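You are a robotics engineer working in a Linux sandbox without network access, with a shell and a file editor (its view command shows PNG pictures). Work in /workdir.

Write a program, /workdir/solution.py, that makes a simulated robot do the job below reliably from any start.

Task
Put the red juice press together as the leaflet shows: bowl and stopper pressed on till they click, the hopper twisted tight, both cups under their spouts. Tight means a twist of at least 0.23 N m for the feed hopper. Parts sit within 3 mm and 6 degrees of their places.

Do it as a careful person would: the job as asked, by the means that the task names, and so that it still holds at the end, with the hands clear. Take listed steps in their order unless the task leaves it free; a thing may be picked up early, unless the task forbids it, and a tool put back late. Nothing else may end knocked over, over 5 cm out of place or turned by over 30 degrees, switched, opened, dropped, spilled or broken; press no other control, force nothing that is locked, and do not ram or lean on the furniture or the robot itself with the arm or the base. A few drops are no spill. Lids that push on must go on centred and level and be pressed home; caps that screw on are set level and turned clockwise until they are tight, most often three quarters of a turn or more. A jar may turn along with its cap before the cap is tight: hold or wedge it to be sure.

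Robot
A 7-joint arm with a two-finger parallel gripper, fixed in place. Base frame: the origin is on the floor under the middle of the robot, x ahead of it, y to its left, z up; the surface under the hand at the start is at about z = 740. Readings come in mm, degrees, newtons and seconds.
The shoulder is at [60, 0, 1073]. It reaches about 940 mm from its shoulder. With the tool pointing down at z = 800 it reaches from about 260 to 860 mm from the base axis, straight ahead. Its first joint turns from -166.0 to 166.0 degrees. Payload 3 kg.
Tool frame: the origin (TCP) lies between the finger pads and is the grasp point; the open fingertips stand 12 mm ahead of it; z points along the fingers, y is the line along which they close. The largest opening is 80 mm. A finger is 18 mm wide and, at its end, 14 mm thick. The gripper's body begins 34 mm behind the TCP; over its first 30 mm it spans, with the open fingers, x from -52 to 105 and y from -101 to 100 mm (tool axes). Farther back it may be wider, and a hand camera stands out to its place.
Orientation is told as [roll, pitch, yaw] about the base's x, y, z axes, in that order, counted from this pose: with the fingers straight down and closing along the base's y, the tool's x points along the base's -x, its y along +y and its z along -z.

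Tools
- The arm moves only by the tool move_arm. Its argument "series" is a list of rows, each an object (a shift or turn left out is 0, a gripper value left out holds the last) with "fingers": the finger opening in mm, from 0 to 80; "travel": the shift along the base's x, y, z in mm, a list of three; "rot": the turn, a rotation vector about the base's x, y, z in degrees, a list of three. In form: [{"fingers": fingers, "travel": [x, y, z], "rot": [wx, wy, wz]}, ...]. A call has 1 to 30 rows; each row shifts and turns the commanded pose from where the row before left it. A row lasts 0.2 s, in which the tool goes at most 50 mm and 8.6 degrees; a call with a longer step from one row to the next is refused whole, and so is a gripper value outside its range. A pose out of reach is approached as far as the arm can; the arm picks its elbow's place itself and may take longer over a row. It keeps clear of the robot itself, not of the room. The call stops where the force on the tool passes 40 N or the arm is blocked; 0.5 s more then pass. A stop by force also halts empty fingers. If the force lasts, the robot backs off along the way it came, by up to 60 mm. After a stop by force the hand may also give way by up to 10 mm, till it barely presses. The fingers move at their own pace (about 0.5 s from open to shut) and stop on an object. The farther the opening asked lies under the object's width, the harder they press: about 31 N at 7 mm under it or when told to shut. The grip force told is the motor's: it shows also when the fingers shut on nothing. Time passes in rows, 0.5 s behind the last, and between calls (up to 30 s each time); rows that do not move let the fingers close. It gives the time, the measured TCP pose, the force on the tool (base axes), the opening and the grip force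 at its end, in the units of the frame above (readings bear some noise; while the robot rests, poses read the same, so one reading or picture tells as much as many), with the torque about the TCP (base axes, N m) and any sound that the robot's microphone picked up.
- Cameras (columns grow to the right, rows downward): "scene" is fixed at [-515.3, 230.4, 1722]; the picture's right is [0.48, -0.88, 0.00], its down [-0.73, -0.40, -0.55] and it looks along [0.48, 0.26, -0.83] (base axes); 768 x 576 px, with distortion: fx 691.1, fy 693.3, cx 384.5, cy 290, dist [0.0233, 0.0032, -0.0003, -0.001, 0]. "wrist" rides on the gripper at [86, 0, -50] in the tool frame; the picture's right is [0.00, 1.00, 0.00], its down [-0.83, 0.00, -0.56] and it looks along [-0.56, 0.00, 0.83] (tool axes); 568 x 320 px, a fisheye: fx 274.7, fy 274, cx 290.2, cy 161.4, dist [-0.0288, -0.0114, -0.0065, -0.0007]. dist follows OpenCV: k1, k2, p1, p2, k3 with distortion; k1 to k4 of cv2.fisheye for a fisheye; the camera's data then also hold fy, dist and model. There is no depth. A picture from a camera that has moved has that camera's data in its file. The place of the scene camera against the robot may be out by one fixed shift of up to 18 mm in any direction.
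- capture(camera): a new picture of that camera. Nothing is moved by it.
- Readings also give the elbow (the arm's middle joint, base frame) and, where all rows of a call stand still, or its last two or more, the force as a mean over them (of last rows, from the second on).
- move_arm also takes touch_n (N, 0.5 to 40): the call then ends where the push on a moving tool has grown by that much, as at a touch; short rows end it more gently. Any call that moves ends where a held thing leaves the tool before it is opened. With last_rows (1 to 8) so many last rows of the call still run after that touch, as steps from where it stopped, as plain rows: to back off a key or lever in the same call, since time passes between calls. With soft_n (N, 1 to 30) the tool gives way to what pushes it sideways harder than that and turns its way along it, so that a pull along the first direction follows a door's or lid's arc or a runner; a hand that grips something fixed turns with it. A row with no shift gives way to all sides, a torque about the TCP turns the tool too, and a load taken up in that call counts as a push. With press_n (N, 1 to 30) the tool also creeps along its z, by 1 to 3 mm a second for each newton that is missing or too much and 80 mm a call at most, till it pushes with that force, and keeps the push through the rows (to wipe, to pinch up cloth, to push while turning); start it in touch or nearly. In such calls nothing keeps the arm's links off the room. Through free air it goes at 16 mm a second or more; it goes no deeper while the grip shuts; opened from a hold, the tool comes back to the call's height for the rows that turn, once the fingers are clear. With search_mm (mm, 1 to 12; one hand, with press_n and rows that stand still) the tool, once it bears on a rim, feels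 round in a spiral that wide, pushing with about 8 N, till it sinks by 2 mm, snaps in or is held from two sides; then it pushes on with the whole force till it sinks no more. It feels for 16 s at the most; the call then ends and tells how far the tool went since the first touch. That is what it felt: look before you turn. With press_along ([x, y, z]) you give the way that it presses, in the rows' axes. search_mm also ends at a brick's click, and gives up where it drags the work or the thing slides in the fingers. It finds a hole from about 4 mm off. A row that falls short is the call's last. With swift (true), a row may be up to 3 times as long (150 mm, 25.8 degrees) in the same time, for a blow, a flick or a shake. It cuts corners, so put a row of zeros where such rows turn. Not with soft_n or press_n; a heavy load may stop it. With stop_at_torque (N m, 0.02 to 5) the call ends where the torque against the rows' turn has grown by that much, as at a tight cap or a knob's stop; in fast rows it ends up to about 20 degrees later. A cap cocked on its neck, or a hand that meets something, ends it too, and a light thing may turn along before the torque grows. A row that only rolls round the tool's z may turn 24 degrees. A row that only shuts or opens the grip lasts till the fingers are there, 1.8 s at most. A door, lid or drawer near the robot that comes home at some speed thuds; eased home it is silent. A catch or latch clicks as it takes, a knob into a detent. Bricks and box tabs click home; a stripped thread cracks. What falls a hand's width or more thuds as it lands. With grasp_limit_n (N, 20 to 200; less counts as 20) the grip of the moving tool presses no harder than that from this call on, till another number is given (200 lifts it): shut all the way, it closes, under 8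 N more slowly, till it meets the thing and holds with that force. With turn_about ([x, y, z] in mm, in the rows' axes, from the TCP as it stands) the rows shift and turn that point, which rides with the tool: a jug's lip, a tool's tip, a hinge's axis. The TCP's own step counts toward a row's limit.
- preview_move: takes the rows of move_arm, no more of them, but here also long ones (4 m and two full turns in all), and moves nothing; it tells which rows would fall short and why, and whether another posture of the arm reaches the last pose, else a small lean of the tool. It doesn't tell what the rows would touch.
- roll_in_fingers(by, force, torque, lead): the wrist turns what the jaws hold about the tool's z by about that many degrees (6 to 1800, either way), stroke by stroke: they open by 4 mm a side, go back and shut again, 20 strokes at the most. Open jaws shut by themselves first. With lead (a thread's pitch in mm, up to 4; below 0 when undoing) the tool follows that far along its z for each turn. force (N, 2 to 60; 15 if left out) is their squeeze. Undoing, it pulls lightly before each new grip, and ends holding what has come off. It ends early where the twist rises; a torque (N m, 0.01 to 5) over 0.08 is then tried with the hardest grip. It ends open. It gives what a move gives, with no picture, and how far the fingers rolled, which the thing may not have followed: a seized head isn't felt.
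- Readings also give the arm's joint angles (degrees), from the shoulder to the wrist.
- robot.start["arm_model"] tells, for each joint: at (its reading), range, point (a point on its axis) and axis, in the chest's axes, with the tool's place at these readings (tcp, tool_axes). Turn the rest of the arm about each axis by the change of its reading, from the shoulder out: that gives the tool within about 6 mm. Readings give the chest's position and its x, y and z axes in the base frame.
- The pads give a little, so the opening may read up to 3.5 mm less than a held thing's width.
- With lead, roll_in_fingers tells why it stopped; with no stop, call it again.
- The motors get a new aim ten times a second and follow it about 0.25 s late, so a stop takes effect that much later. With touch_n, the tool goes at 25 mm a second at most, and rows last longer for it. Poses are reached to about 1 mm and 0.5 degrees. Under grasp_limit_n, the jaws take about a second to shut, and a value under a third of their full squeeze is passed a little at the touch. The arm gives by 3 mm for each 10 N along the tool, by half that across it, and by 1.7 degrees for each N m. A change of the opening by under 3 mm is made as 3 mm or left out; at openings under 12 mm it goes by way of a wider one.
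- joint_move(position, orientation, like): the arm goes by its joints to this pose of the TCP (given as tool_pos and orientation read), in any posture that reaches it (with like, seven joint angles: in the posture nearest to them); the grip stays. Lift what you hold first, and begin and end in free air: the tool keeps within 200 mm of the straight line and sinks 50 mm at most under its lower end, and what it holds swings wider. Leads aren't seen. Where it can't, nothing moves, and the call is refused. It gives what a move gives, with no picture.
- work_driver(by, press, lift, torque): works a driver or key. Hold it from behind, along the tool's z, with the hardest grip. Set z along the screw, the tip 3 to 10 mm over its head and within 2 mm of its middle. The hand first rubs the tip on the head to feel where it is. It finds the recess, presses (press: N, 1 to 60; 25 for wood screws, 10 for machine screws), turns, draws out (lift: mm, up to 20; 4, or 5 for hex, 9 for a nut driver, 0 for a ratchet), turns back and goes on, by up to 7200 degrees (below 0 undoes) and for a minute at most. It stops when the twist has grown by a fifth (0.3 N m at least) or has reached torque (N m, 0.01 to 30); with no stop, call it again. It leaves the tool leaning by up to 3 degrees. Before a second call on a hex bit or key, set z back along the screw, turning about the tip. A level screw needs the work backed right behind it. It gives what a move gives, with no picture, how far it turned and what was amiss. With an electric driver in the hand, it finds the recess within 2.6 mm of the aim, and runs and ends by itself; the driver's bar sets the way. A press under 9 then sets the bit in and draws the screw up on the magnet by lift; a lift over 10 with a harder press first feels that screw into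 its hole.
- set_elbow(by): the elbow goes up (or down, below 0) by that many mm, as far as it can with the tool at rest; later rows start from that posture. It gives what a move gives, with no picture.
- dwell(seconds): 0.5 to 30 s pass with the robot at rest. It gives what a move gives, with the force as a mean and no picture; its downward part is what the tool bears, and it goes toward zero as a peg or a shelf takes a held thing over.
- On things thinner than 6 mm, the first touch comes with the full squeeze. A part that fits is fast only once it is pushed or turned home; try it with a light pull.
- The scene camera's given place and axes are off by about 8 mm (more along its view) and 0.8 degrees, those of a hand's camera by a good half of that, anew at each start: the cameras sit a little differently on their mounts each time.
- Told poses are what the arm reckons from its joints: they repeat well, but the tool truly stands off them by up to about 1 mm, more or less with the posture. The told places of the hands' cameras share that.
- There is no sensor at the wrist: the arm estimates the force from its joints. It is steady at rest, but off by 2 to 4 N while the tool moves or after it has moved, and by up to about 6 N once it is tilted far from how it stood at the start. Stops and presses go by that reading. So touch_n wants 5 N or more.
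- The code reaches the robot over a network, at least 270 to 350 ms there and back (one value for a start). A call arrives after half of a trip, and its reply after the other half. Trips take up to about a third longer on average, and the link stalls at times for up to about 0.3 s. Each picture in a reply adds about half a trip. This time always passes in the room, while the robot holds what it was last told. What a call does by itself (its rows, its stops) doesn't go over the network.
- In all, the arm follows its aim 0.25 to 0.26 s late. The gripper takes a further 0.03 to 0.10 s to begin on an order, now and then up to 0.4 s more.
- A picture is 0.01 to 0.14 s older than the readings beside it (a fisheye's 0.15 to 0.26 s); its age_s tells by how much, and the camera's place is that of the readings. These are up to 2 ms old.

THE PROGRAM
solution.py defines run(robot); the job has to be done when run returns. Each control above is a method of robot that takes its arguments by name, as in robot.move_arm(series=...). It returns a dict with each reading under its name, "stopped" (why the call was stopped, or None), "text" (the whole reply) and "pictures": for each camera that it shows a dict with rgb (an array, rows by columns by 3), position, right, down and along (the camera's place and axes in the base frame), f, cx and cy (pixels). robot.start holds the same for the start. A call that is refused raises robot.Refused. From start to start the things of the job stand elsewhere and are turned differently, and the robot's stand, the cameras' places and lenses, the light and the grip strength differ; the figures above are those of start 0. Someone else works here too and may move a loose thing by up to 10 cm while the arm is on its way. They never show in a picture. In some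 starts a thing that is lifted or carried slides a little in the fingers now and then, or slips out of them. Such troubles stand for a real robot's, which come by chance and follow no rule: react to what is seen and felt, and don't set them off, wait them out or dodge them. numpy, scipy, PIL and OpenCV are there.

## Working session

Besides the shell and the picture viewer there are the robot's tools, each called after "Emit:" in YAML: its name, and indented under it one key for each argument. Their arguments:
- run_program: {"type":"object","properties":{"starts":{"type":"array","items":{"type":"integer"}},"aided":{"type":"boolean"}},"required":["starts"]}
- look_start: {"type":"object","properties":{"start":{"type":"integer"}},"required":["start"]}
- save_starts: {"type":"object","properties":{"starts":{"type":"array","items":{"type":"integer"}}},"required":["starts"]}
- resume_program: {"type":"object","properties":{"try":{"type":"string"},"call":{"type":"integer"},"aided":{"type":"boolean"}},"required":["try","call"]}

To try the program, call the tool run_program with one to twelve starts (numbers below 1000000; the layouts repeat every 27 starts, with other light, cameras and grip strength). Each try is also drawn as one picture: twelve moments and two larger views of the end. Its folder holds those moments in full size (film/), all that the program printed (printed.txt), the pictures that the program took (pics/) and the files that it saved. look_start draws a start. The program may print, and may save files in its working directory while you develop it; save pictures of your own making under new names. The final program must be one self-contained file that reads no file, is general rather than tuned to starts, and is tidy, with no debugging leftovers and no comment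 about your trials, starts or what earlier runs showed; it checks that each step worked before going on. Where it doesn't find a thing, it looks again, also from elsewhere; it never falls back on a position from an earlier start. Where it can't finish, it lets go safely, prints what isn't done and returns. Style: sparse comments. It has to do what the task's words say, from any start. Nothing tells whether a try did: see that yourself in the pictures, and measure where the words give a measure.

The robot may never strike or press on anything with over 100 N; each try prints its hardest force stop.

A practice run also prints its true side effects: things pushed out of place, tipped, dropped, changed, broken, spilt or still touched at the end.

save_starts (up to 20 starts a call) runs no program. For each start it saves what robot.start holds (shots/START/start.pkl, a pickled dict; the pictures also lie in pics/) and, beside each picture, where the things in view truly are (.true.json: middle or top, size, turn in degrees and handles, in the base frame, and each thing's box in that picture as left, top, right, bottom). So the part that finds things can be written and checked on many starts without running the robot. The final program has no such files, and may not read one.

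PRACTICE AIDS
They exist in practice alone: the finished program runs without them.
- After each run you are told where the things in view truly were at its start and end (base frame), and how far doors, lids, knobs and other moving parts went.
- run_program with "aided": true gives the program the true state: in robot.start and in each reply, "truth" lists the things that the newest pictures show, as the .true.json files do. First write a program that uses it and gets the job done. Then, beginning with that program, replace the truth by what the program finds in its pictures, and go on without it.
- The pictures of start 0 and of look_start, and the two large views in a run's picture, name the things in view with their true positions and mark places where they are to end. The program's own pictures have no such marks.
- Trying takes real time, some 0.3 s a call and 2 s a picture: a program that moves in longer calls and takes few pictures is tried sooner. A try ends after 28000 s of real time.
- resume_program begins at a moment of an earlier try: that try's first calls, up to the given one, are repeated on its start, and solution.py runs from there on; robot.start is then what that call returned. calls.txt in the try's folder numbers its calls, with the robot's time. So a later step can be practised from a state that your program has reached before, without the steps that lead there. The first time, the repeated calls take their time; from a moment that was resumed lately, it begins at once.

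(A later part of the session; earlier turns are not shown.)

```bash
cd /workdir; cat src/6_parts.py src/7_bench.py dev/harness.py
```

```text
# ---------------------------------------------------------------- the parts

class Grip:
    """A place on a part for the pads, which meet it so far ahead of the TCP. Inner grips spread the fingers."""

    def __init__(self, height, width, cost=0.0, radius=0.0, ahead=0.0, inner=False):
        self.height, self.width, self.cost, self.radius, self.ahead, self.inner = height, width, cost, radius, ahead, inner
        self.loose = width - 22 if inner else min(80, width + 20)
        self.tight = min(80, width + 9) if inner else 0

    def grasp(self, lean):
        return backed(pose((0, self.radius, self.height), tool_axes(0, lean)), self.ahead)

    def suits(self, shape, lean):
        T = self.grasp(lean)
        coming = min(shape.distance(carry(backed(T, by), hand_skin(self.loose, 3))).min() for by in (0, 8, 16, 28))
        holding = shape.distance(carry(T, hand_skin(self.width + (-9 if self.inner else 7), 3))).min()
        return coming > 2 and holding > 0 and (abs(lean) <= 25 or not self.inner)


class Part:
    """The seat is its place on the motor; it comes into that from so far above. Rests are the tilts that it can lie at."""

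    def __init__(self, name, shape, seat=(0, 0, 0), entry=0, grips=(), rests=(), plain=None):
        self.name, self.shape, self.seat, self.entry, self.grips, self.rests = name, shape, pose(seat), entry, grips, rests
        self.plain, self.is_keyed = plain or shape, shape is BOWL
        self.rim = {BOWL: 2, STRAINER: 4, AUGER: 17, STOPPER: 5}.get(shape, entry)
        self.pose, self.home, self.lost_at, self.seated = None, None, None, False
        self.is_fast = shape not in (BOWL, HOPPER, STOPPER)

    @property
    def middle(self):
        return carry(self.pose, self.shape.middle)

    @property
    def top(self):
        return carry(self.pose, 2 * self.shape.middle)

    @cached_property
    def holds(self):
        leans = np.r_[-170:-50:10, -50:50:5, 50:181:10]
        return [(grip, lean) for grip in self.grips for lean in leans if grip.suits(self.plain, lean)]


def wall_grips(height, radius, thickness, cost, ahead=3):
    return [Grip(height, thickness, cost, side * radius, ahead) for side in (-1, 1)]


def leaflet_steps():
    cup = [Grip(49, 55.6), Grip(57, 56.2, 0.7), Grip(64, 56.4, 1.5), Grip(36, 54.6, 1), Grip(10, 52.6, 4)]
    bowl = [Grip(71, 75.8, ahead=6, inner=True), Grip(73, 75.8, 1, ahead=7, inner=True), *wall_grips(75, 53.9, 3.2, 8)]
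    cage = [Grip(62, 65.9, ahead=5, inner=True), *wall_grips(63, 48.6, 4.7, 8), *wall_grips(3, 48.6, 4.7, 10)]
    strainer = [Grip(69, 51, ahead=2, inner=True), *wall_grips(69, 42.1, 6.2, 8), Grip(12, 69, 10, ahead=4)]
    return [
        Part('juice cup', JUICE_CUP, (*GREEN_RING, 12), 7, cup, (88, 180)),
        Part('pulp cup', PULP_CUP, (*GREY_RING, 12), 7, cup, (88, 180)),
        Part('bowl', BOWL, (0, 0, 98), 30, bowl, (90, 180), PLAIN_BOWL),
        Part('wiper cage', CAGE, (0, 0, 103), 77, cage, (90, 180)),
        Part('strainer', STRAINER, (0, 0, 103), 77, strainer, (79, 180)),
        Part('auger', AUGER, (0, 0, 111), 69, [Grip(66, 13.5, ahead=4), Grip(67, 13.5, 1, ahead=6), Grip(22, 55, 6, ahead=4)], (70, 90, 116), PLAIN_AUGER),
        Part('hopper', HOPPER, (0, 0, 172), 10, [Grip(54, 48.3), Grip(70, 55, 6, ahead=3)], (118,)),
        Part('pusher', PUSHER, (0, 0, 188), 58, [Grip(73, 26.8, ahead=4), Grip(74, 26.8, 1, ahead=6), Grip(30, 38.6, 5), Grip(8, 38.6, 6)], (80, 130, 180)),
        Part('stopper', STOPPER, (*SOCKET, 117), 8, [Grip(19, 17.6, ahead=2), Grip(19, 17.6, 3, ahead=5.5), Grip(13, 17.6, 6, ahead=9)], (90, 180))]


# ---------------------------------------------------------------- what stands where

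def alike(stances, stance):
    return [tilt == stance[0] and abs(wrap(towards - stance[1])) < 50 for tilt, towards in stances]


class Bench:
    def __init__(self, kinematics):
        self.kinematics, self.area = kinematics, None
        self.motor, self.leaflet, self.parts = Part('motor', MOTOR), Part('leaflet', LEAFLET), leaflet_steps()
        self.bowl, self.hopper, self.stopper = (next(p for p in self.parts if p.shape is shape) for shape in (BOWL, HOPPER, STOPPER))

    def things(self, but=None):
        return [thing for thing in (self.motor, self.leaflet, *self.parts) if thing.pose is not None and thing is not but]

    def seat(self, part):
        return self.motor.pose @ part.seat

    def shift_motor(self, T):
        for part in self.parts:
            if part.seated:
                part.pose = T @ inverse(self.motor.pose) @ part.pose
        self.motor.pose = T

    def fence(self, points):
        """The hand keeps over the area between the shoulder and these points, as walls may stand beyond it."""
        self.area = ConvexHull(np.vstack([points, self.kinematics.shoulder])[:, :2]).equations

    def outside(self, points):
        return (points[..., :2] @ self.area[:, :2].T + self.area[:, 2]).max(-1)

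    def clearance(self, points, but=None, most=40):
        """For each set of points, how near it comes to any thing."""
        nearest = np.full(points.shape[:-1], most, np.float32)
        low, high = points.min(-2), points.max(-2)
        for thing in self.things(but):
            middle, size = thing.middle, thing.shape.size + most
            for i in np.flatnonzero(apart(np.clip(middle, low, high), middle) < size):
                near = apart(points[i], middle) < size
                distance = thing.shape.distance(carry(inverse(thing.pose), points[i, near]))
                nearest[i, near] = np.minimum(nearest[i, near], distance)
        return nearest.min(-1)

    def arm_room(self, joints, but=None):
        return self.clearance(self.kinematics.links(joints), but, FOREARM_RADIUS + 50) - FOREARM_RADIUS

    def judge(self, tools, body, but=None, floor=BOARD, room=2.5, rise=0):
        """The cost of each tool pose; infinite if it is out of reach, also when raised, or the body has no room."""
        cost, lean = np.full(len(tools), np.inf), between(tools[:, :3, 2], -UP)
        good = np.flatnonzero((lean < 52) & (tools[:, 2, 3] + (tools[:, 2, :3] @ body.T).min(1) > floor + 1))
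        if len(good):
            raised = tools[good] + np.outer([0, 0, rise, 0], [0, 0, 0, 1])
            joints, spare = self.kinematics.solve(np.vstack([tools[good], raised]))
            spare = spare.reshape(2, -1).min(0)
            good, joints, spare = (a[spare > 0] for a in (good, joints[:len(good)], spare))
        if len(good):
            points = carry(np.float32(tools[good]), body)
            clear, beside = self.clearance(points, but, room + 14), self.arm_room(joints, but)
            cost[good] = np.where((clear > room) & (beside > 15),
                                  (lean[good] / 15) ** 2 + (room + 14 - clear) / 4 + (50 - beside) / 10 + np.maximum(12 - spare, 0) / 4
                                  + np.maximum(self.outside(points[:, ::7]).max(1) - 60, 0) / 12, np.inf)
        return cost

    def viewpoints(self, point, count, distance, body, subject=None, aside=0.0):
        """Tool poses from which the camera sees the point from different sides."""
        bearing, tools, costs = heading(point - self.kinematics.shoulder), [], []
        for yaw, lean, further in product(range(-90, 200, 30), (-14, 0, 14), (0, 60, 140)):
            R = tool_axes(bearing + yaw, lean)
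            sight = R @ unit(CAMERA[:3, 2] + [0, aside, 0])
            tools.append(pose(point - (distance + further) * sight - R @ CAMERA[:3, 3], R))
            costs.append(further / 35)
        tools = np.array(tools)
        sights = carry(tools, CAMERA[None, :3, 3])[:, 0] - point
        costs = costs + self.judge(tools, body, floor=850, room=25) + np.where(self.outside(carry(tools, body[::7])).max(1) > 90, np.inf, 0)
        if subject:
            costs += 5 * (self.clearance(point + sights[:, None] * np.linspace(0.1, 1, 40)[:, None], subject) < 4)
        chosen = []
        while len(chosen) < count and np.isfinite(costs).any():
            chosen.append(costs.argmin())
            costs += 8 * np.exp(-(between(sights, sights[chosen[-1]]) / 35) ** 2)
            costs[chosen[-1]] = np.inf
        return [tools[i] for i in sorted(chosen)]

    def detect(self, part, views, centre, reach, any_way_up=True, ruled_out=()):
        """The best match for the part within reach of the centre, as a score and a pose."""
        shape, shifts = part.plain, grid(80, 8)
        stances = [(0, 0)] + [(tilt, h) for tilt in part.rests * any_way_up for h in range(0, 360, 20 if tilt < 180 else 360)]
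        tiles = grid(reach + 70, 160) + [*centre[:2], 745]
        tiles = tiles[apart(tiles[:, :2], self.kinematics.shoulder[:2]) < 1020]
        if not len(tiles):
            return 0.0, None
        places = (tiles[:, None] + shifts).reshape(-1, 3)
        scores = np.array([np.concatenate([scan(shape, shifted(shape.resting(*stance), tile), shifts, views, 3) for tile in tiles])
                           for stance in stances])
        scores[:, apart(places[:, :2], centre[:2]) > reach] = 0
        for place in ruled_out:
            scores[:, apart(places[:, :2], place[:2]) < 30] = 0
        found, least = [], max(0.55 * scores.max(), 0.04)
        for attempt in range(5):
            which, where = np.unravel_index((scores if attempt else scores[0]).argmax(), scores.shape)
            if scores[which, where] < (least if attempt else 0.04):
                continue
            scores[np.ix_(alike(stances, stances[which]), apart(places, places[where]) < 30)] = 0
            found.append(self.settle(part, views, places[where], *stances[which]))
        score, T = max(found, key=lambda entry: entry[0], default=(0.0, None))
        if score and any_way_up:
            place = np.r_[carry(T, shape.middle)[:2], 745]
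            scores = np.array([scan(shape, shifted(shape.resting(*stance), place), grid(12, 2) + UP * z, views, 2).max()
                               for stance in stances for z in (-4, 3)]).reshape(-1, 2).max(1)
            for _ in range(3):
                stance = stances[scores.argmax()]
                scores[alike(stances, stance)] = 0
                found.append(self.settle(part, views, place, *stance))
        return max(found, key=lambda entry: entry[0], default=(0.0, None))

    def has_room(self, part, T):
        points = carry(T, np.vstack([part.plain.middle, part.plain.skin[::5]]))
        for thing in self.things(part):
            if thing is not self.leaflet and apart(points[0, :2], thing.middle[:2]) < 0.55 * thing.shape.size:
                return False
        behind = self.leaflet.pose is not None and (np.abs(carry(inverse(self.leaflet.pose), points[0])[:2] - [0, 80]) < [220, 170]).all()
        return not behind

    def settle(self, part, views, place, tilt, towards):
        """The score and the exact pose of a part that lies about so."""
        shape = part.plain
        if tilt % 180:
            stances = [(tilt + more, towards + by, z) for more, by, z in product((-7, 0, 7), (-10, 0, 10), (TABLE, BOARD))]
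        else:
            stances = [(tilt, 0, TABLE), (tilt, 0, BOARD)]
            stances += [(tilt + more, h, TABLE) for more in (8, 17) if more > shape.least_tilt for h in range(0, 360, 45)]
        _, T = best_match(shape, [shifted(shape.resting(t, h), [*place[:2], z]) for t, h, z in stances], grid(12, 3), views, 2)
        if not part.shape.is_round:
            _, T = best_match(part.shape, [T @ pose(axes=rz(yaw)) for yaw in range(0, 360, 10)], grid(3, 3), views, 2)
        T, quality = self.refine(part, T, nearest_views(views, place, 6))
        return 2 * quality * match(part.shape, T, views) * self.has_room(part, T), T

    @staticmethod
    def refine(part, T, views, reaches=(6, 3)):
        """Fits a loose part; one that is nearly level is taken to stand flat on the table or a board."""
        shape, twist = part.shape, 0 if part.shape.is_round else 5
        T, quality = fit(shape, T, views, [3, 3, 3, 4, 4, twist], reaches, frame=T[:3, :3])
        up = UP * np.sign(T[2, 2])
        if between(T[:3, 2], up) < shape.least_tilt:
            axes, middle = turn(swing(T[:3, 2], up)) @ T[:3, :3], carry(T, shape.middle)
            level = TABLE if middle[2] - shape.middle[2] < (TABLE + BOARD) / 2 - 1 else BOARD
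            if abs(middle[2] - shape.middle[2] - level) < 6:
                middle[2] = level + shape.middle[2]
            return fit(shape, pose(middle - axes @ shape.middle, axes), views, [3, 3, 0.3, 0, 0, twist], (3, 3))
        return T, quality

    def plan(self, part, goals, rise, steepest=180, banned=()):
        """A grip, the tool's pose on the part and one of the goals, such that it can be taken and put there."""
        holds = [(grip, lean, yaw) for grip, lean in part.holds if abs(lean) <= steepest for yaw in range(0, 360, 15)]
        grasps = np.array([pose(axes=rz(yaw)) @ grip.grasp(lean) for grip, lean, yaw in holds])
        costs = np.array([grip.cost + (min(abs(lean), 45) / 20) ** 2 for grip, lean, _ in holds])
        tools = part.pose @ grasps
        for tool in banned:
            costs += 6 * (np.linalg.norm(turn_of(tools[:, :3, :3] @ tool[:3, :3].T), axis=1) < 25)
        for grip in part.grips:
            these = np.array([hold[0] is grip for hold in holds])
            costs[these] += self.judge(tools[these], hand_skin(grip.loose), part, carry(part.pose, part.shape.skin)[:, 2].min(), rise=120)
        order = [i for i in np.argsort(costs) if np.isfinite(costs[i])]
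        if not part.is_keyed:
            order = list({holds[i][:2]: i for i in reversed(order)}.values())
            order.sort(key=costs.__getitem__)
        best, batch = (np.inf, None), 240 // max(len(goals), 1)
        for first in range(0, len(order) * bool(goals), batch):
            some = order[first:first + batch]
            if costs[some[0]] + min(extra for _, extra in goals) + 1 > best[0]:
                break
            for grip in {holds[i][0] for i in some}:
                pairs = [(i, goal, extra) for i in some if holds[i][0] is grip for goal, extra in goals]
                totals = self.judge_places(part, grip, np.array([goal @ grasps[i] for i, goal, _ in pairs]), rise)
                totals += [costs[i] + extra for i, _, extra in pairs]
                i, goal, _ = pairs[totals.argmin()]
                best = min(best, (totals.min(), (grip, grasps[i], goal)), key=lambda entry: entry[0])
        return best[1]

    def judge_places(self, part, grip, tools, rise):
        tools = tools + np.outer([0, 0, 7 if part.shape is CAGE else 1, 0], [0, 0, 0, 1])
        return self.judge(tools, hand_skin(grip.loose), part, TABLE, rise=rise)

    def seat_goals(self, part):
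        return [(self.seat(part) @ pose(axes=rz(yaw)), 0.0) for yaw in range(0, 360, 360 if part.is_keyed else 15)]

    def rest_goals(self, part, tilt):
        """Free places on the table for the part at that tilt."""
        places = grid(700, 35) + [*self.motor.pose[:2, 3], BOARD + 20]
        radius = apart(places[:, :2], self.kinematics.shoulder[:2])
        loose = np.array([p.home for p in self.parts if p.home is not None])
        edges = ConvexHull(np.vstack([loose, self.motor.middle])[:, :2]).equations
        good = ((places[:, :2] @ edges[:, :2].T + edges[:, 2]).max(1) < -45) & (radius > 400) & (radius < 740)
        places, radius = places[good], radius[good]
        room = self.clearance(places[:, None], part, 160) - part.shape.size
        costs = np.where(room > 10, np.maximum(90 - room, 0) / 20 + np.abs(radius - 600) / 100
                         + apart(places[:, None, :2], loose[:, :2]).min(1) / 40, np.inf)
        goals = []
        while len(goals) < 4 * 12 and np.isfinite(costs).any():
            i = costs.argmin()
            for h in range(0, 360, 30):
                T = pose(axes=rz(h)) @ part.shape.resting(tilt, 0)
                goals.append((shifted(T, [*places[i, :2], BOARD]), costs[i]))
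            costs[apart(places, places[i]) < 80] = np.inf
        if not tilt:
            return goals
        onward = np.full(len(goals), np.inf)
        for grip, lean in part.holds:
            if 40 <= lean <= 50 and not grip.inner:
                tools = np.array([goal @ pose(axes=rz(yaw)) @ grip.grasp(lean) for goal, _ in goals for yaw in (0, 180)])
                onward = np.minimum(onward, self.judge(tools, hand_skin(grip.loose), part, room=10).reshape(-1, 2).min(1))
        return [(goal, cost + min(more, 30)) for (goal, cost), more in zip(goals, onward)]


# ================= development harness (not part of the final program)
import pickle as _pk, time as _tm
_TN={'juice cup':'juice cup','pulp cup':'pulp cup','bowl':'juicing bowl','wiper cage':'wiper cage','strainer':'strainer basket','auger':'auger','hopper':'feed hopper','pusher':'pusher','stopper':'spout stopper','motor':'juicer motor'}
_S={'truth':{},'log':[],'job':None,'t0':_tm.process_time(),'n':0,'events':[]}
_F=open('debug.txt','w'); _print=print
def print(*a): _print(*a); _print(*a,file=_F,flush=True)
def _dbg(*a): _print(*a,file=_F,flush=True)
def _fmt(a,part):
    if isinstance(a,Part): return a.name
    if isinstance(a,np.ndarray) and a.shape==(4,4):
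        s=f'<{a[:3,3].round(1)} {turn_of(a[:3,:3]).round(1) if a[2,2]>0 else np.r_[yaw_and_swing(a[:3,:3])[0],yaw_and_swing(a[:3,:3])[1][:2]].round(1)}'
        t=_S['truth'].get(_TN[part.name]) if part is not None and part.name in _TN else None
        if t and a[2,3]>500:
            off={'motor':[0,-27,64],'bowl':[0,-11,41]}.get(part.name,part.shape.middle)
            s+=f" err{(carry(a,np.array(off,float))-t['centre']).round(1)} tilt {between(a[:3,2],UP):.0f}/{t['tilt']}"+(f" yaw {wrap(heading(a[:3,0])-t['yaw']):.1f}" if part.name in('motor','bowl') else '')
        return s+'>'
    if isinstance(a,np.ndarray): return str(a.round(2))
    if isinstance(a,(float,np.floating)): return f'{a:.2f}'
    return str(a)
def debug(*args):
    job=_S['job']; part=next((a for a in args if isinstance(a,Part)),job.bench.motor if args[0] in('motor','calibrated','check motor') else None)
    _S['events'].append((len(_S['log']),[a.name if isinstance(a,Part) else a.copy() if isinstance(a,np.ndarray) else a for a in args],None if job.in_hand is None else job.in_hand.copy(),[(t.pose,t.home,t.seated) for t in (job.bench.motor,job.bench.leaflet,*job.bench.parts)],job.bench.area))
    _dbg(f"  [{_S['n']} p{len(_S['log'])} {job.arm.reply['time']:.0f}s c{_tm.process_time()-_S['t0']:.0f}]",*[_fmt(a,part) for a in args])
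def _watch(r):
    job=_S['job']
    if job is None or not job.held or 'tool_pos' not in r or not r.get('truth'): _S['rel']=None if job is None or not job.held else _S.get('rel'); return
    t=next((t for t in r['truth'] if t['name']==_TN[job.held.name]),None)
    if t is None: return
    R=Rotation.from_euler('xyz',r['orientation'],degrees=True).as_matrix()@FINGERS_DOWN; rel=(np.array(t['centre'])-r['tool_pos'])@R
    if _S.get('rel') is not None and apart(rel,_S['rel'])>2.5: _dbg('    SLIDE',job.held.name,_S['n'],(rel-_S['rel']).round(1),'tilt',t['tilt'],'z',t['centre'][2]); _S['rel']=rel
    if _S.get('rel') is None: _S['rel']=rel
class _Spy:
    def __init__(s,robot): s._r=robot; s.start=robot.start; s.Refused=robot.Refused
    def __getattr__(s,name):
        f=getattr(s._r,name)
        def call(**kw):
            _S['n']+=1; r=f(**kw)
            if isinstance(r,dict):
                for t in r.get('truth',[]) or []: _S['truth'][t['name']]=t
                _watch(r)
                if name=='capture':
                    a=_S['job'].arm; c=r['pictures'][kw['camera']]
                    _S['log'].append((kw['camera'],dict(c,rgb=cv2.imencode('.png',c['rgb'])[1]),r.get('truth',[]),a.tool,a.reply['opening']))
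                if 'joint angles' in r and _S['job'] is not None:
                    j=np.array(r['joint angles']); K=_S['job'].arm.kinematics; room=_S['job'].bench.arm_room(j[None],_S['job'].held)[0]
                    if room<12 or abs(j[2])>35 or j[5]<3: _dbg('    POSTURE',j,'room',round(float(room)),_S['n'])
                if r.get('heard'): _dbg('    HEARD',r['heard'],_S['n'])
                if r.get('stopped') and 'as much as' not in r['stopped']: _dbg('    STOP',r['stopped'][:90],_S['n'])
                if name=='joint_move': _dbg('    joint_move',r['joint angles'])
                if name=='preview_move' and 'would fall short' in r: _dbg('    short:',str(r['would fall short'])[:150])
            return r
        return call
_run,_init=run,Job.__init__
def _init2(self,robot): _init(self,robot); _S['job']=self
Job.__init__=_init2
def run(robot):
    np.set_printoptions(suppress=True,linewidth=200)
    try: _run(_Spy(robot))
    finally: _pk.dump((_S['log'],_S['events'],_S['job'].mount,{k:v for k,v in robot.start.items() if k!='pictures'}),open('log2.pkl','wb'))
```

```bash
cd /workdir; sed -n 1,290p src/8_job.py
```

```text
# ---------------------------------------------------------------- the job

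class Job:
    def __init__(self, robot):
        self.robot, self.arm, self.mount = robot, Arm(robot), np.zeros(6)
        self.bench = Bench(self.arm.kinematics)
        self.held, self.grip, self.in_hand, self.as_seen = None, None, None, None

    # ------------------------------------------------------------ moving

    def body(self):
        """The hand and what it holds, as points in tool axes."""
        hand = hand_skin(round(self.arm.reply['opening']))
        return np.vstack([hand, np.float32(carry(self.in_hand, self.held.shape.skin))]) if self.held else hand

    def routes(self, goal):
        """Ways over everything, the lowest first: straight up, then round the shoulder to above the goal."""
        start, body, rises = self.arm.aim, self.body(), (0, 25, 55, 90, 130, 180, 240, 310)

        def is_clear(poses):
            points = carry(np.float32(poses), body)
            return (points[..., 2].min() > 850 and self.bench.clearance(points, self.held, 25).min() > 20
                    and self.bench.arm_room(self.arm.kinematics.solve(np.array(poses))[0], self.held).min() > 25)

        ups, downs = ([shifted(T, UP * rise) for rise in rises if is_clear([shifted(T, UP * rise)])] for T in (start, goal))
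        for up, down in sorted(product(ups, downs), key=lambda ends: ends[0][2, 3] + ends[1][2, 3]):
            if is_clear(self.arm.arc(up, down, 4)):
                yield [up, *self.arm.arc(up, down)]

    def way_to(self, goal, beyond=()):
        return next((way for way in islice(self.routes(goal), 3) if self.arm.can_follow([*way, goal, *beyond])), None)

    def follow(self, way, goal):
        arm, speed = self.arm, 25 if self.held else 40
        if apart(way[0][:3, 3], arm.aim[:3, 3]) > 1 and arm.move(way[0], speed=speed) or arm.move(*way[1:], speed=speed):
            raise Trouble('the arm was stopped on its way')
        arm.sync(arm.tool)
        if way[-1][2, 3] - goal[2, 3] > 1 or not arm.is_at(goal, 3):
            if arm.move(goal, speed=10, touch_n=8):
                raise Trouble('something is in the way')
            arm.sync(arm.tool)
        if not arm.is_at(goal, 4):
            raise Trouble('the arm fell short')

    def travel(self, goal, beyond=()):
        """Goes to a pose in free air, in a posture from which the poses beyond are in reach."""
        way = self.way_to(goal, beyond)
        if way is None:
            self.change_posture(goal)
            way = self.way_to(goal, beyond)
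        if way is None:
            raise Trouble('the arm finds no way there')
        self.follow(way, goal)

    def change_posture(self, goal):
        arm = self.arm

        def high(T):
            place = arm.kinematics.shoulder + polar(np.clip(arm.distance(T[:3, 3]), 430, 600), arm.bearing(T[:3, 3]))
            return pose([*place[:2], 1130], T[:3, :3])

        arm.move(shifted(arm.aim, UP * np.clip(1090 - arm.aim[2, 3], 0, 300)))
        arm.move(high(arm.aim))
        if not arm.change_posture(high(goal), arm.kinematics.solve(high(goal)[None])[0][0]):
            arm.change_posture(high(goal))

    # ------------------------------------------------------------ looking

    def picture(self):
        return View(self.arm.capture('wrist'), self.mount, self.arm.tool, self.arm.reply['opening'])

    def look_at(self, point, count, distance, subject=None):
        tools = self.bench.viewpoints(point, count, distance, self.body(), subject, 0.6 if self.held else 0.0)
        views = []
        for tool in tools if self.arm.reply['joint angles'][6] > -45 else tools[::-1]:
            way = self.way_to(tool)
            if way is None:
                continue
            self.follow(way, tool)
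            views.append(self.picture())
            if self.held:
                views[-1].mask(carry(views[-1].tool @ self.in_hand, self.held.shape.skin))
        if len(views) < min(2, len(tools)):
            for tool in tools[:2]:
                self.travel(tool)
                views.append(self.picture())
        return views

    def search_motor(self, views, near, reach):
        poses = [pose([*near[:2], TABLE], rz(yaw)) for yaw in range(0, 360, 10)]
        _, T = best_match(MOTOR, poses, grid(reach, 8), views, 4)
        return fit(MOTOR, T, views, [10, 10, 2, 0, 0, 6], (16, 8))

    def find_motor(self):
        arm, bench = self.arm, self.bench
        for swerve in (0, 35, -70, 35):
            if swerve:
                self.travel(turned(arm.aim, swerve, arm.kinematics.shoulder))
            for spot in red_spots(arm.capture('scene'), 795)[:2]:
                bearing = arm.bearing(spot)
                bench.fence([spot + polar(260, bearing + side) for side in (-100, 100)])
                views = self.look_at(spot, 3, 330)
                T, quality = self.search_motor(views, spot, 130)
                debug('motor', T, quality, match(MOTOR, T, views))
                if quality > 0.3:
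                    bench.motor.pose = T
                    return views
        raise Trouble('the motor was not found')

    def find_leaflet(self, views):
        place = self.bench.motor.pose[:3, 3]
        bearing = self.arm.bearing(place)
        poses = [pose(tile + place + polar(250, bearing), rz(bearing + yaw)) for tile in grid(400, 180) for yaw in range(-150, -29, 6)]
        score, T = best_match(LEAFLET, poses, grid(90, 12), views, 5)
        debug('leaflet', T, score)
        if score > 0.06:
            self.bench.leaflet.pose = fit(LEAFLET, T, views, [15, 15, 1, 0, 0, 5], (16, 8))[0]

    def sweep(self):
        """Pictures of the table to either side of the motor."""
        place = self.bench.motor.pose[:3, 3]
        bearing = self.arm.bearing(place)
        return [view for side in (-98, 98) for view in self.look_at(place + polar(300, bearing + side, 40), 3, 360)]

    def survey(self):
        """Finds everything, and how the camera sits on its mount."""
        bench = self.bench
        views = self.find_motor()
        place = bench.motor.pose[:3, 3]
        bearing = self.arm.bearing(place)
        bench.fence([place + polar(radius, bearing + side) for radius, side in ((300, -100), (170, -30), (170, 30), (300, 100))])
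        views += self.sweep()
        self.find_leaflet(views)
        views += self.look_at(place + UP * 55, 5, 240)
        bench.motor.pose, quality = fit(MOTOR, bench.motor.pose, views, [8, 8, 1.2, 0, 0, 4, 4, 4, 5, 0.6, 0.6, 0.6], (12, 8, 5, 3, 3))
        debug('calibrated', bench.motor.pose, quality, self.mount)
        for view in views:
            view.mask_fingers()
        for part in sorted(bench.parts, key=lambda part: part.shape in (PULP_CUP, PUSHER, CAGE)):
            score, T = bench.detect(part, views, place, 720, False)
            if score > 0.08:
                part.pose, part.home = T, carry(T, part.shape.middle)
            debug('survey', part, T, score)
        homes = [part.home for part in bench.parts if part.home is not None]
        bench.fence(homes + [place + polar(110, angle) for angle in range(0, 360, 45)])

    def locate(self, part):
        """Finds a loose part exactly; gives the pictures that show it."""
        bench, ruled_out = self.bench, []
        for _ in range(6):
            if part.pose is None:
                self.search(part, ruled_out)
            expected = part.middle
            views = self.look_at(expected, 3, 150 if part.shape is STOPPER else 210, part)
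            score, T = bench.detect(part, views, expected, 135)
            debug('locate', part, T, score)
            part.pose = T if score > 0.1 else None
            if part.pose is None:
                ruled_out.append(expected)
                part.lost_at = None if len(ruled_out) > 1 else expected
            elif apart(part.middle, expected) < 30:
                self.check_neighbours(part, views)
                return views
        raise Trouble('it was not found')

    def search(self, part, ruled_out):
        bench = self.bench
        for centre, reach in [(part.lost_at, 260)] * (part.lost_at is not None) + [(bench.motor.middle, 760)]:
            if reach < 300:
                views = self.look_at(np.r_[centre[:2], 770], 4, 330)
            else:
                views = self.sweep() + self.look_at(centre, 4, 330)
            score, part.pose = bench.detect(part, views, centre, reach, ruled_out=ruled_out)
            debug('search', part, part.pose, score)
            if score > 0.07:
                return
        part.pose = None
        raise Trouble('it was not found')

    def check_neighbours(self, part, views):
        for other in self.bench.parts:
            if other is part or other.seated or other.pose is None or apart(other.middle, part.middle) > 300:
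                continue
            score = match(other.shape, other.pose, views)
            if score < 0.15:
                better, T = self.bench.detect(other, views, other.middle, 125, False)
                if better > max(0.12, 1.5 * score):
                    other.pose = T
                    debug('neighbour', other, T, better, score)

    def check_motor(self, count=3):
        """Looks at the press and follows it if it has moved."""
        bench = self.bench
        for _ in range(3):
            views = self.look_at(bench.motor.pose[:3, 3] + UP * 80, count, 250)
            T, quality = fit(MOTOR, bench.motor.pose, views, [2, 2, 0.3, 0, 0, 1], (6, 3, 3))
            debug('check motor', T, quality)
            if quality > 0.4:
                bench.shift_motor(T)
                return views
            T, quality = self.search_motor(views, bench.motor.pose[:3, 3], 130)
            if quality > 0.3:
                bench.shift_motor(T)
        raise Trouble('the motor is not where it was')

    def inspect(self):
        """Measures how the part has slid or swung in the fingers since it was last seen there."""
        view, part = self.picture(), self.held
        tool = view.tool
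        self.arm.sync(tool)
        placing = part.shape, tool @ self.as_seen, [view]
        hinge = carry(tool, UP * self.grip.ahead), rz(heading(tool[:3, 1]) - 90)
        T, quality = fit(*placing, [0.3, 0.15, 0.2, 0.1, 3 if self.grip.width < 20 else 0.2, 0.3], (3, 3), *hinge)
        slid, better = fit(*placing, [0.3, 0.3, 4, 0.5, 4, 1], (24, 10, 4, 3), *hinge)
        seen = inverse(tool) @ (slid if better > max(0.25, 1.2 * quality + 0.02) else T)
        self.in_hand, self.as_seen = seen @ inverse(self.as_seen) @ self.in_hand, seen
        debug('inspect', part, tool @ self.in_hand, quality, better, (slid - placing[1])[:3, 3])
        view.mask(carry(tool @ seen, part.shape.skin))
        return view

    # ------------------------------------------------------------ handling

    def pick(self, part, grip, grasp, views):
        arm = self.arm
        arm.fingers(grip.loose)
        self.travel(backed(part.pose @ grasp, 45), [part.pose @ grasp])
        view = self.picture()
        debug('aim', (view.tool - arm.aim)[:3, 3], (arm.tool - arm.aim)[:3, 3])
        arm.sync(view.tool)
        T, quality = fit(part.shape, part.pose, [view], [3, 3, 0.5, 0, 0, 0], (8, 3))
        debug('before grasp', part, T, quality, match(part.shape, T, [view]), T[:3, 3] - part.pose[:3, 3])
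        if quality < 0.25 or apart(T[:3, 3], part.pose[:3, 3]) > 4:
            raise Trouble('it has moved')
        part.pose, _ = self.bench.refine(part, part.pose, views + [view], (3,))
        debug('grasp', part, part.pose)
        tool = part.pose @ grasp
        arm.move(backed(tool, 38), speed=5)
        blocked = arm.touch(tool[:3, 3], 5) and not arm.is_at(tool, 2.5)
        if not blocked:
            arm.fingers(grip.tight)
        debug('gripped', arm.reply['opening'], arm.force)
        if blocked or abs(arm.reply['opening'] - grip.width) > 3.5:
            arm.fingers(grip.loose)
            arm.move(backed(arm.aim, 45), speed=15)
            raise Trouble('the grasp did not take')
        self.held, self.grip, self.in_hand, arm.held_width = part, grip, inverse(grasp), arm.reply['opening']
        view = self.picture()
        T, quality = fit(part.shape, view.tool @ self.in_hand, [view], [1, 0.5, 1, 0, 0, 0], (6, 3), frame=tool[:3, :3])
        self.as_seen = inverse(view.tool) @ T
        debug('as seen', part, T, quality, (self.as_seen - self.in_hand)[:3, 3])
        if arm.move(shifted(arm.aim, UP * 25), speed=8):
            raise Trouble('it is caught')

    def let_go(self):
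        arm, part = self.arm, self.held
        part.pose, self.held, arm.held_width = arm.tool @ self.in_hand, None, None
        arm.fingers(self.grip.loose)
        arm.sync(arm.tool)
        arm.move(backed(arm.aim, 45), speed=12)

    def height_over(self, goal):
        return (self.arm.tool @ self.in_hand)[2, 3] - goal[2, 3]

    def bring(self, goal, height):
        """Holds the part that high over the goal; gives the picture taken there."""
        self.travel(shifted(goal, UP * height) @ inverse(self.in_hand), [goal @ inverse(self.in_hand)])
        return self.inspect()

    def square_up(self, goal, height):
        tool = goal @ inverse(self.in_hand)
        if not np.isfinite(self.bench.judge_places(self.held, self.grip, shifted(tool, UP * 4)[None], 0)[0]):
            raise Trouble('it has slid too far in the fingers')
        self.arm.move(shifted(tool, UP * height), speed=10)

    def lower(self, goal, force=6, least=-12):
        """Lowers the part till it touches, or to the least height; tells how high it is then over the goal."""
        self.arm.touch(self.arm.aim[:3, 3] - UP * (self.height_over(goal) - least), 3, force)
        debug('lowered', self.height_over(goal), self.arm.force, bool(self.arm.reply['stopped']))
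        return self.height_over(goal)

    def set_down(self, goal):
        self.bring(goal, 30)
        self.square_up(goal, 25)
        self.lower(goal)
        self.let_go()

    def feel_in(self, goal):
        """Lowers the part to its seat; where it meets a rim, it is lifted and tried a little to the side."""
```

```bash
cd /workdir; sed -n 291,540p src/8_job.py
```

```text
        arm, part, middle = self.arm, self.held, self.arm.aim
        # The hopper is let go just above its thread, which would otherwise jerk the bowl out of its catch.
        least = 5.8 if part.shape is HOPPER else -12
        allowed = {CAGE: 9, AUGER: 19, HOPPER: 7, PUSHER: 8, STOPPER: 3}.get(part.shape, 2.8) + 1.2 * (part.seat[2, 3] > 100 and not self.bowl_is_fast)
        height = self.lower(goal, 6, least)
        if height > allowed:
            height = self.lower(goal, 10, least)
        for radius, angle in product((1.3, 2.6), (0, 180, 60, 240, 120, 300)):
            if height <= allowed or height < part.rim - 3 or (part.shape is STOPPER and arm.popped):
                break
            up = shifted(arm.aim, UP * 5)
            arm.move(up, pose([*(middle[:3, 3] + polar(radius, angle))[:2], up[2, 3]], middle[:3, :3]), speed=5)
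            height = self.lower(goal, 6, least)
        return height <= allowed

    def turn_onto_shaft(self, goal):
        arm = self.arm
        sense = 1 if arm.reply['joint angles'][6] > -45 else -1
        for angle in (24, 24, 24, -12, 12, -24, -24):
            height = self.height_over(goal)
            if height > 1.8:
                arm.twist(angle * sense * (1 if height > 10 else -0.4), (arm.aim @ self.in_hand)[:3, 3], 8, 0.3)
        arm.ease_off()
        debug('auger', self.height_over(goal))
        return self.height_over(goal) < 2.8

    def insert(self, part, goal):
        """Brings the part in the hand to its seat and lets go of it."""
        arm, bench = self.arm, self.bench
        offset = inverse(bench.motor.pose) @ goal
        for again in range(3):
            view = self.bring(goal, part.entry + 25)
            T, quality = fit(MOTOR, bench.motor.pose, [view], [2, 2, 0.3, 0, 0, 1], (6, 3))
            debug('motor', T, quality, T[:3, 3] - bench.motor.pose[:3, 3])
            if again or quality < 0.25 or apart(T[:3, 3], bench.motor.pose[:3, 3]) > 3:
                self.check_motor()
                goal = bench.motor.pose @ offset
                self.bring(goal, part.entry + 25)
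            self.square_up(goal, part.entry + 15)
            snaps = arm.snaps
            is_in = self.feel_in(goal)
            if is_in and part.shape is AUGER:
                is_in = self.turn_onto_shaft(goal)
            if part.shape is BOWL:
                arm.popped = False
            if is_in and part.shape in (BOWL, STOPPER):
                if arm.snaps == snaps and not arm.popped:
                    arm.press(32)
                part.is_fast = arm.snaps > snaps
                is_in = part.is_fast or part.shape is STOPPER or again == 2
            if is_in:
                debug('inserted', part, arm.tool @ self.in_hand, self.height_over(goal))
                self.let_go()
                part.pose = goal
                return
            arm.move(shifted(arm.aim, UP * (part.entry + 15 - self.height_over(goal))), speed=8)
            if part.shape is STOPPER and arm.popped:
                break
        raise Trouble('it does not go in')

    # ------------------------------------------------------------ making things fast

    @property
    def bowl_is_fast(self):
        return self.bench.bowl.is_fast and not self.arm.popped

    def best_tool(self, tools, opening, but=None):
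        costs = self.bench.judge(np.array(tools), hand_skin(opening), but, room=0.5, rise=40)
        if not np.isfinite(costs).any():
            raise Trouble('the hand has no room')
        return tools[costs.argmin()]

    def push(self, part):
        """Presses on the part's top with the fingertips; tells whether a catch took."""
        arm, opening, snaps = self.arm, 44 if part.shape is HOPPER else 0, self.arm.snaps
        tool = self.best_tool([backed(pose(part.top + UP * 3, tool_axes(yaw, lean)), 12 + 9 * np.tan(np.radians(abs(lean))))
                               for yaw in range(0, 360, 15) for lean in (-20, -10, 0, 10, 20)], opening)
        arm.fingers(opening)
        self.travel(shifted(tool, UP * 25), [tool])
        if arm.touch(tool[:3, 3] - UP * 10, 3) and arm.snaps == snaps:
            arm.press(33)
        arm.move(shifted(tool, UP * 25), speed=10)
        return arm.snaps > snaps

    def take_hopper(self, angle):
        """Grips the hopper's tube so that it can be turned by that angle; gives its axis."""
        arm, hopper = self.arm, self.bench.hopper
        axis = hopper.pose[:3, 3]
        yaws = arm.bearing(axis) + 40 - angle / 2 + np.array([0] if abs(angle) > 100 else [0, -40, 40, -80, 80])
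        tool = self.best_tool([pose(axis + UP * 55, tool_axes(yaw, lean)) for yaw in yaws for lean in range(-45, 46, 9)], 80, hopper)
        arm.fingers(80)
        self.travel(backed(tool, 50), [turned(tool, share * angle, axis) for share in (0, 0.5, 1)])
        view = self.picture()
        arm.sync(view.tool)
        T, quality = fit(HOPPER, hopper.pose, [view], [1, 1, 2, 0, 0, 0], (6, 3))
        debug('hopper', hopper, T, quality)
        if quality < 0.3 or apart(T[:2, 3], axis[:2]) > 3:
            raise Trouble('the hopper is not on the bowl')
        correction = (T[:3, 3] - axis) * [0.6, 0.6, 0]
        arm.move(backed(shifted(tool, correction), 45))
        if arm.touch(tool[:3, 3] + correction, 5):
            arm.move(backed(tool, 50), speed=12)
            raise Trouble('the fingers do not go round the hopper')
        arm.fingers(0)
        debug('gripped', arm.reply['opening'], arm.force, arm.reply['torque'])
        return axis + correction

    def leave_hopper(self):
        arm = self.arm
        arm.ease_off()
        arm.fingers(80)
        arm.sync(arm.tool)
        arm.move(backed(arm.aim, 50), speed=12)

    def bowl_error(self):
        """The angle by which the bowl has to be turned for its spouts to stand over the cups."""
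        views, seat = self.check_motor(4), self.bench.seat(self.bench.bowl)
        _, T = best_match(BOWL, [seat @ pose(axes=rz(yaw)) for yaw in range(-180, 180, 4)], np.zeros((1, 3)), views, 2)
        T, _ = fit(BOWL, T, views, [0.5, 0.5, 1, 0, 0, 4], (4, 3))
        debug('bowl', self.bench.bowl, T)
        return wrap(heading(seat[:3, 0]) - heading(T[:3, 0]))

    def secure_bowl(self):
        """If the bowl's catch is open: turns the bowl straight by its hopper, lifts it to cock the catch and presses it home."""
        arm, bench = self.arm, self.bench
        for _ in range(3):
            if self.bowl_is_fast:
                return
            angle = self.bowl_error()
            axis = self.take_hopper(angle)
            start = arm.aim
            arm.move(shifted(start, UP * 5), speed=3)
            if abs(angle) > 1.5:
                arm.move(*[turned(arm.aim, share * angle, axis) for share in np.linspace(0, 1, int(abs(angle) / 4) + 2)[1:]])
            arm.touch(arm.aim[:3, 3] - UP * 6, 1.5)
            self.leave_hopper()
            arm.popped = False
            bench.bowl.is_fast = self.push(max((part for part in bench.parts if part.seated), key=lambda part: part.top[2]))

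    def creep_tight(self, axis, torque):
        """Turns the hopper slowly onto its stop, which is only believed when it is met twice."""
        arm, stopped_at = self.arm, None
        for _ in range(7):
            if arm.twist(-12, axis, 7, torque, 0.4):
                if stopped_at is not None and arm.is_at(stopped_at, 3):
                    return True
                stopped_at = arm.tool
            if arm.popped:
                break
        return False

    def tighten(self):
        arm, hopper = self.arm, self.bench.hopper
        for first, torque in enumerate((0.34, 0.34, 0.3, 0.27)):
            axis = self.take_hopper(-160)
            if not first:
                arm.twist(-78, axis, 7, 0.5)
            hopper.is_fast = bool(first or self.bowl_is_fast) and self.creep_tight(axis, torque) or hopper.is_fast
            self.leave_hopper()
            if hopper.is_fast and self.bowl_is_fast:
                return
            self.secure_bowl()

    def verify(self, part):
        views = self.check_motor()
        seat = self.bench.seat(part)
        yaw = seat @ pose(axes=rz(0 if part.is_keyed else heading(part.pose[:3, 0]) - heading(seat[:3, 0])))
        T, quality = fit(part.plain if part.shape is AUGER else part.shape, yaw, views, [3, 3, 3, 3, 3, 3 * part.is_keyed], (8, 3))
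        debug('verify', part, T, quality, T[:3, 3] - seat[:3, 3], between(T[:3, 2], UP), match(part.shape, T, views))
        part.pose, part.seated = seat, True

    def fit_part(self, part, banned):
        """One try at a step; a part that cannot go straight to its seat is put down in a better way first."""
        bench = self.bench
        views = self.locate(part)
        plan = bench.plan(part, bench.seat_goals(part), part.entry + 40, 35, banned)
        direct = plan is not None
        tilt = between(part.pose[:3, 2], UP)
        for rest in [0] + [rest for rest in part.rests if rest < min(tilt + 15, 180)]:
            plan = plan or bench.plan(part, bench.rest_goals(part, rest), 60, banned=banned)
        if plan is None:
            raise Trouble('the hand cannot take it where it is')
        grip, grasp, goal = plan
        debug('plan', direct, grip.height, grip.radius, between(grasp[:3, 2], -UP), part.pose @ grasp, goal @ grasp)
        banned.append(part.pose @ grasp)
        self.pick(part, grip, grasp, views)
        banned.pop()
        if not direct:
            return self.set_down(goal)
        self.insert(part, goal)
        self.verify(part)

    def make_fast(self, part):
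        if part.shape is HOPPER and not part.is_fast:
            self.tighten()
        if self.bench.hopper.seated:
            self.secure_bowl()
        for _ in range(3):
            if part.shape is STOPPER and self.bowl_is_fast and not part.is_fast:
                part.is_fast = self.push(part)

    def recover(self):
        """Leaves the hand empty and in free air."""
        arm, part = self.arm, self.held
        if part and arm.held_width is None:
            part.pose, part.lost_at, self.held = None, (arm.tool @ self.in_hand)[:3, 3], None
            arm.fingers(self.grip.loose)
            arm.note(self.robot.dwell(seconds=2))
        elif part:
            for tilt in (0, *part.rests):
                goals = [goal for goal, _ in self.bench.rest_goals(part, tilt)]
                costs = self.bench.judge_places(part, self.grip, np.array(goals) @ inverse(self.in_hand), 60)
                if np.isfinite(costs).any():
                    return self.set_down(goals[costs.argmin()])

    def assemble(self):
        self.survey()
        for part in self.bench.parts:
            banned = []
            for _ in range(10):
                try:
                    if self.held:
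                        self.recover()
                    if not part.seated:
                        if self.bench.hopper.seated:
                            self.secure_bowl()
                        self.fit_part(part, banned)
                    if part.seated:
                        self.make_fast(part)
                        break
                except Trouble as trouble:
                    print(f'{part.name}: {trouble}')
            else:
                return


def run(robot):
    job = Job(robot)
    try:
        job.assemble()
    except Trouble as trouble:
        print(trouble)
    left = [part.name for part in job.bench.parts if not (part.seated and part.is_fast) or (part.shape is BOWL and job.arm.popped)]
    print('Not done: ' + ', '.join(left) if left else 'The juice press is assembled.')
```

```bash
cd /workdir; grep -v POSTURE runs/026_start1/debug.txt | sed -E 's/ +/ /g; s/\[ /[/g' | tail -60 | cut -c1-190; ls runs | tail -12; du -sh runs; df -h . | tail -1
```

```text
 [465 p103 802s c68] lowered 8.41 [0.7 1.3 0.5] True
 [467 p103 805s c68] lowered 8.61 [-0.2 2.4 1.4] True
 [473 p104 813s c69] inspect stopper <[514.4 449.8 890.3] [2.1 -0.3 -149.5] err[3.1 0.8 1.3] tilt 2/13> 0.37 0.55 [0.6 0.1 1.1]
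 [473 p104 813s c69] motor <[434.2 442.7 739.6] [-0. -0. 135.4] err[0.2 -0.1 -0.4] tilt 0/0 yaw 0.4> 0.38 [0.25 0.06 0.32]
 [486 p107 839s c70] check motor <[434.2 442.7 739.4] [-0. -0. 135.5] err[0.1 -0. -0.6] tilt 0/0 yaw 0.5> 0.46
 [490 p108 855s c70] inspect stopper <[513.9 451.1 889.5] [0.4 -0.2 -149.5] err[2.8 1.1 1.5] tilt 0/14> 0.53 0.54 [0.09 0.05 -0.12]
 [492 p108 860s c70] lowered 8.36 [0.3 0.8 1. ] True
 [493 p108 861s c70] lowered 8.06 [0.3 0.7 1.7] True
 [495 p108 865s c70] lowered 8.06 [1.3 0.1 1.3] True
 [497 p108 868s c70] lowered 8.76 [-1.5 0.8 3. ] True
 [499 p108 871s c70] lowered 7.86 [-0.4 2. 1.3] True
 [501 p108 874s c70] lowered 8.66 [0.4 1. 0. ] True
 [503 p108 877s c70] lowered 8.46 [-0.7 1.4 1. ] True
 [505 p108 881s c70] lowered 8.86 [0.4 2.9 0.5] True
 [507 p108 884s c70] lowered 6.36 [1. 4.8 -0.5] True
 [509 p108 887s c70] lowered 9.06 [0.2 1.6 -0.5] True
 [511 p108 891s c70] lowered 7.96 [0.8 0.3 0.7] True
 [513 p108 894s c70] lowered 9.36 [-0.9 0.6 1.1] True
 [515 p108 897s c70] lowered 8.86 [-0.5 0.8 2. ] True
 [517 p108 901s c70] lowered 9.36 [-1.1 0. 2.6] True
 [523 p109 908s c71] inspect stopper <[514.5 449.7 889.4] [-0.5 0. -149.6] err[2.6 0.7 1.4] tilt 0/16> 0.50 0.50 [-0.13 -0.05 -0.08]
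 [523 p109 908s c71] motor <[434.1 443.1 739.5] [-0. -0. 135.6] err[-0.1 0.4 -0.5] tilt 0/0 yaw 0.6> 0.36 [-0.14 0.36 0.04]
 [536 p112 932s c72] check motor <[434.3 442.6 739.6] [-0. -0. 135.5] err[0.2 -0.2 -0.4] tilt 0/0 yaw 0.5> 0.45
 [540 p113 948s c72] inspect stopper <[514. 451.2 889.4] [0.1 -0.2 -149.5] err[3. 1.2 1.4] tilt 0/16> 0.53 0.53 [0.1 0.04 0.2 ]
 [542 p113 952s c72] lowered 8.53 [-1.3 1.9 0.7] True
 [543 p113 953s c72] lowered 8.33 [-1. 2.1 1.1] True
 [545 p113 957s c72] lowered 8.03 [-1.1 2. -0.5] True
 [547 p113 960s c72] lowered 8.63 [-1.1 1.1 -0.7] True
 [549 p113 963s c72] lowered 7.93 [-0.2 1. 0.7] True
 [551 p113 966s c72] lowered 8.93 [0.3 2. 1.1] True
 [553 p113 969s c72] lowered 8.73 [1. 1.1 1.7] True
 [555 p113 972s c72] lowered 8.33 [-0.3 2.7 1.1] True
 [557 p113 976s c72] lowered 7.33 [0.7 0.9 0.4] True
 [559 p113 979s c72] lowered 9.03 [-1.1 0.1 0.6] True
 [561 p113 983s c72] lowered 7.63 [-1.2 -0.1 1.3] True
 [563 p113 986s c72] lowered 9.43 [-0.1 1.2 0.3] True
 [565 p113 989s c72] lowered 9.03 [0.1 1.5 1.2] True
 [567 p113 993s c72] lowered 9.33 [-0.4 0.2 0.6] True
stopper: it does not go in
 SLIDE stopper 571 [-0.5 -0.5 2.6] tilt 16 z 874.0
 [573 p114 1004s c72] inspect stopper <[574.6 266.2 775.3] [-1.6 1.4 120.1] err[0.5 -3.5 0.3] tilt 2/16> 0.15 0.34 [0.16 -0.45 -2.65]
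 [575 p114 1009s c72] lowered 1.48 [-1.6 0. 1.7] True
 [587 p117 1025s c74] locate stopper <[571.6 274.3 747.6] [-0. -0. 0.] err[-0.4 0.3 -0.4] tilt 0/0> 0.58
 [587 p117 1025s c77] plan True 19 0.00 15.00 <[572.1 274.1 768.6] [165. 3.9 14.5]> <[514.4 450.4 877.6] [-164.5 -4. 14.5]>
 [592 p118 1039s c77] aim [0.62 0.25 0. ] [0.45 -0. 0.04]
 [592 p118 1039s c77] before grasp stopper <[571.5 274.4 747.5] [-0. -0. 0.] err[-0.5 0.4 -0.5] tilt 0/0> 0.67 0.37 [-0.12 0.19 -0.09]
 [592 p118 1039s c77] grasp stopper <[571.6 274.3 747.6] [-0. -0. 0.] err[-0.4 0.3 -0.4] tilt 0/0>
 [596 p118 1046s c77] gripped 16.90 [-0.7 0.6 -1.1]
 [597 p119 1046s c77] as seen stopper <[571. 274.6 747.7] [0.1 -0. -0. ] err[-1. 0.5 -0.3] tilt 0/0> 0.52 [-1.1 0.18 -0.31]
 [603 p120 1056s c77] inspect stopper <[513.8 450.5 889.4] [-0.1 -0.8 30.7] err[-0.4 -0.5 -0.6] tilt 1/0> 0.58 0.57 [0.13 0.05 0.06]
 [603 p120 1056s c78] motor <[434.6 442.6 739.7] [-0. -0. 135.6] err[0.5 -0.2 -0.3] tilt 0/0 yaw 0.6> 0.42 [0.27 -0.01 0.06]
 [605 p120 1061s c78] lowered 0.67 [1.3 1.9 0.3] True
 [612 p120 1070s c78] pressed -1.40 [-3.6 -3.3 31.1] False
 [613 p120 1071s c78] inserted stopper <[514.2 450.8 856.5] [0. -0.1 30.3] err[0.2 -0.2 -1.5] tilt 0/2> -0.13
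 [625 p123 1088s c78] check motor <[433.8 442.3 739.4] [-0. -0. 135.3] err[-0.3 -0.5 -0.6] tilt 0/0 yaw 0.3> 0.44
 [625 p123 1088s c79] verify stopper <[514.3 447.6 861. ] [-1. 0.7 30.5] err[0.4 -3.2 3. ] tilt 1/0> 0.21 [0.87 -2.16 4.59] 1.17 0.09
 [638 p123 1114s c79] pressed -2.20 [-1.1 -0.4 33.7] False
 [654 p123 1137s c79] pressed -1.90 [-0.9 0.4 32.5] False
 [670 p123 1161s c80] pressed -2.00 [-2.1 -0.2 34. ] False
Not done: stopper
024_start28
024_start33
024_start36
025_start36
026_start1
026_start3
026_start4
026_start5
027_start5
028_start5
029_start5
030_start5
1.4G	runs
/dev/vda        252G  3.0G   79G   4% /
```

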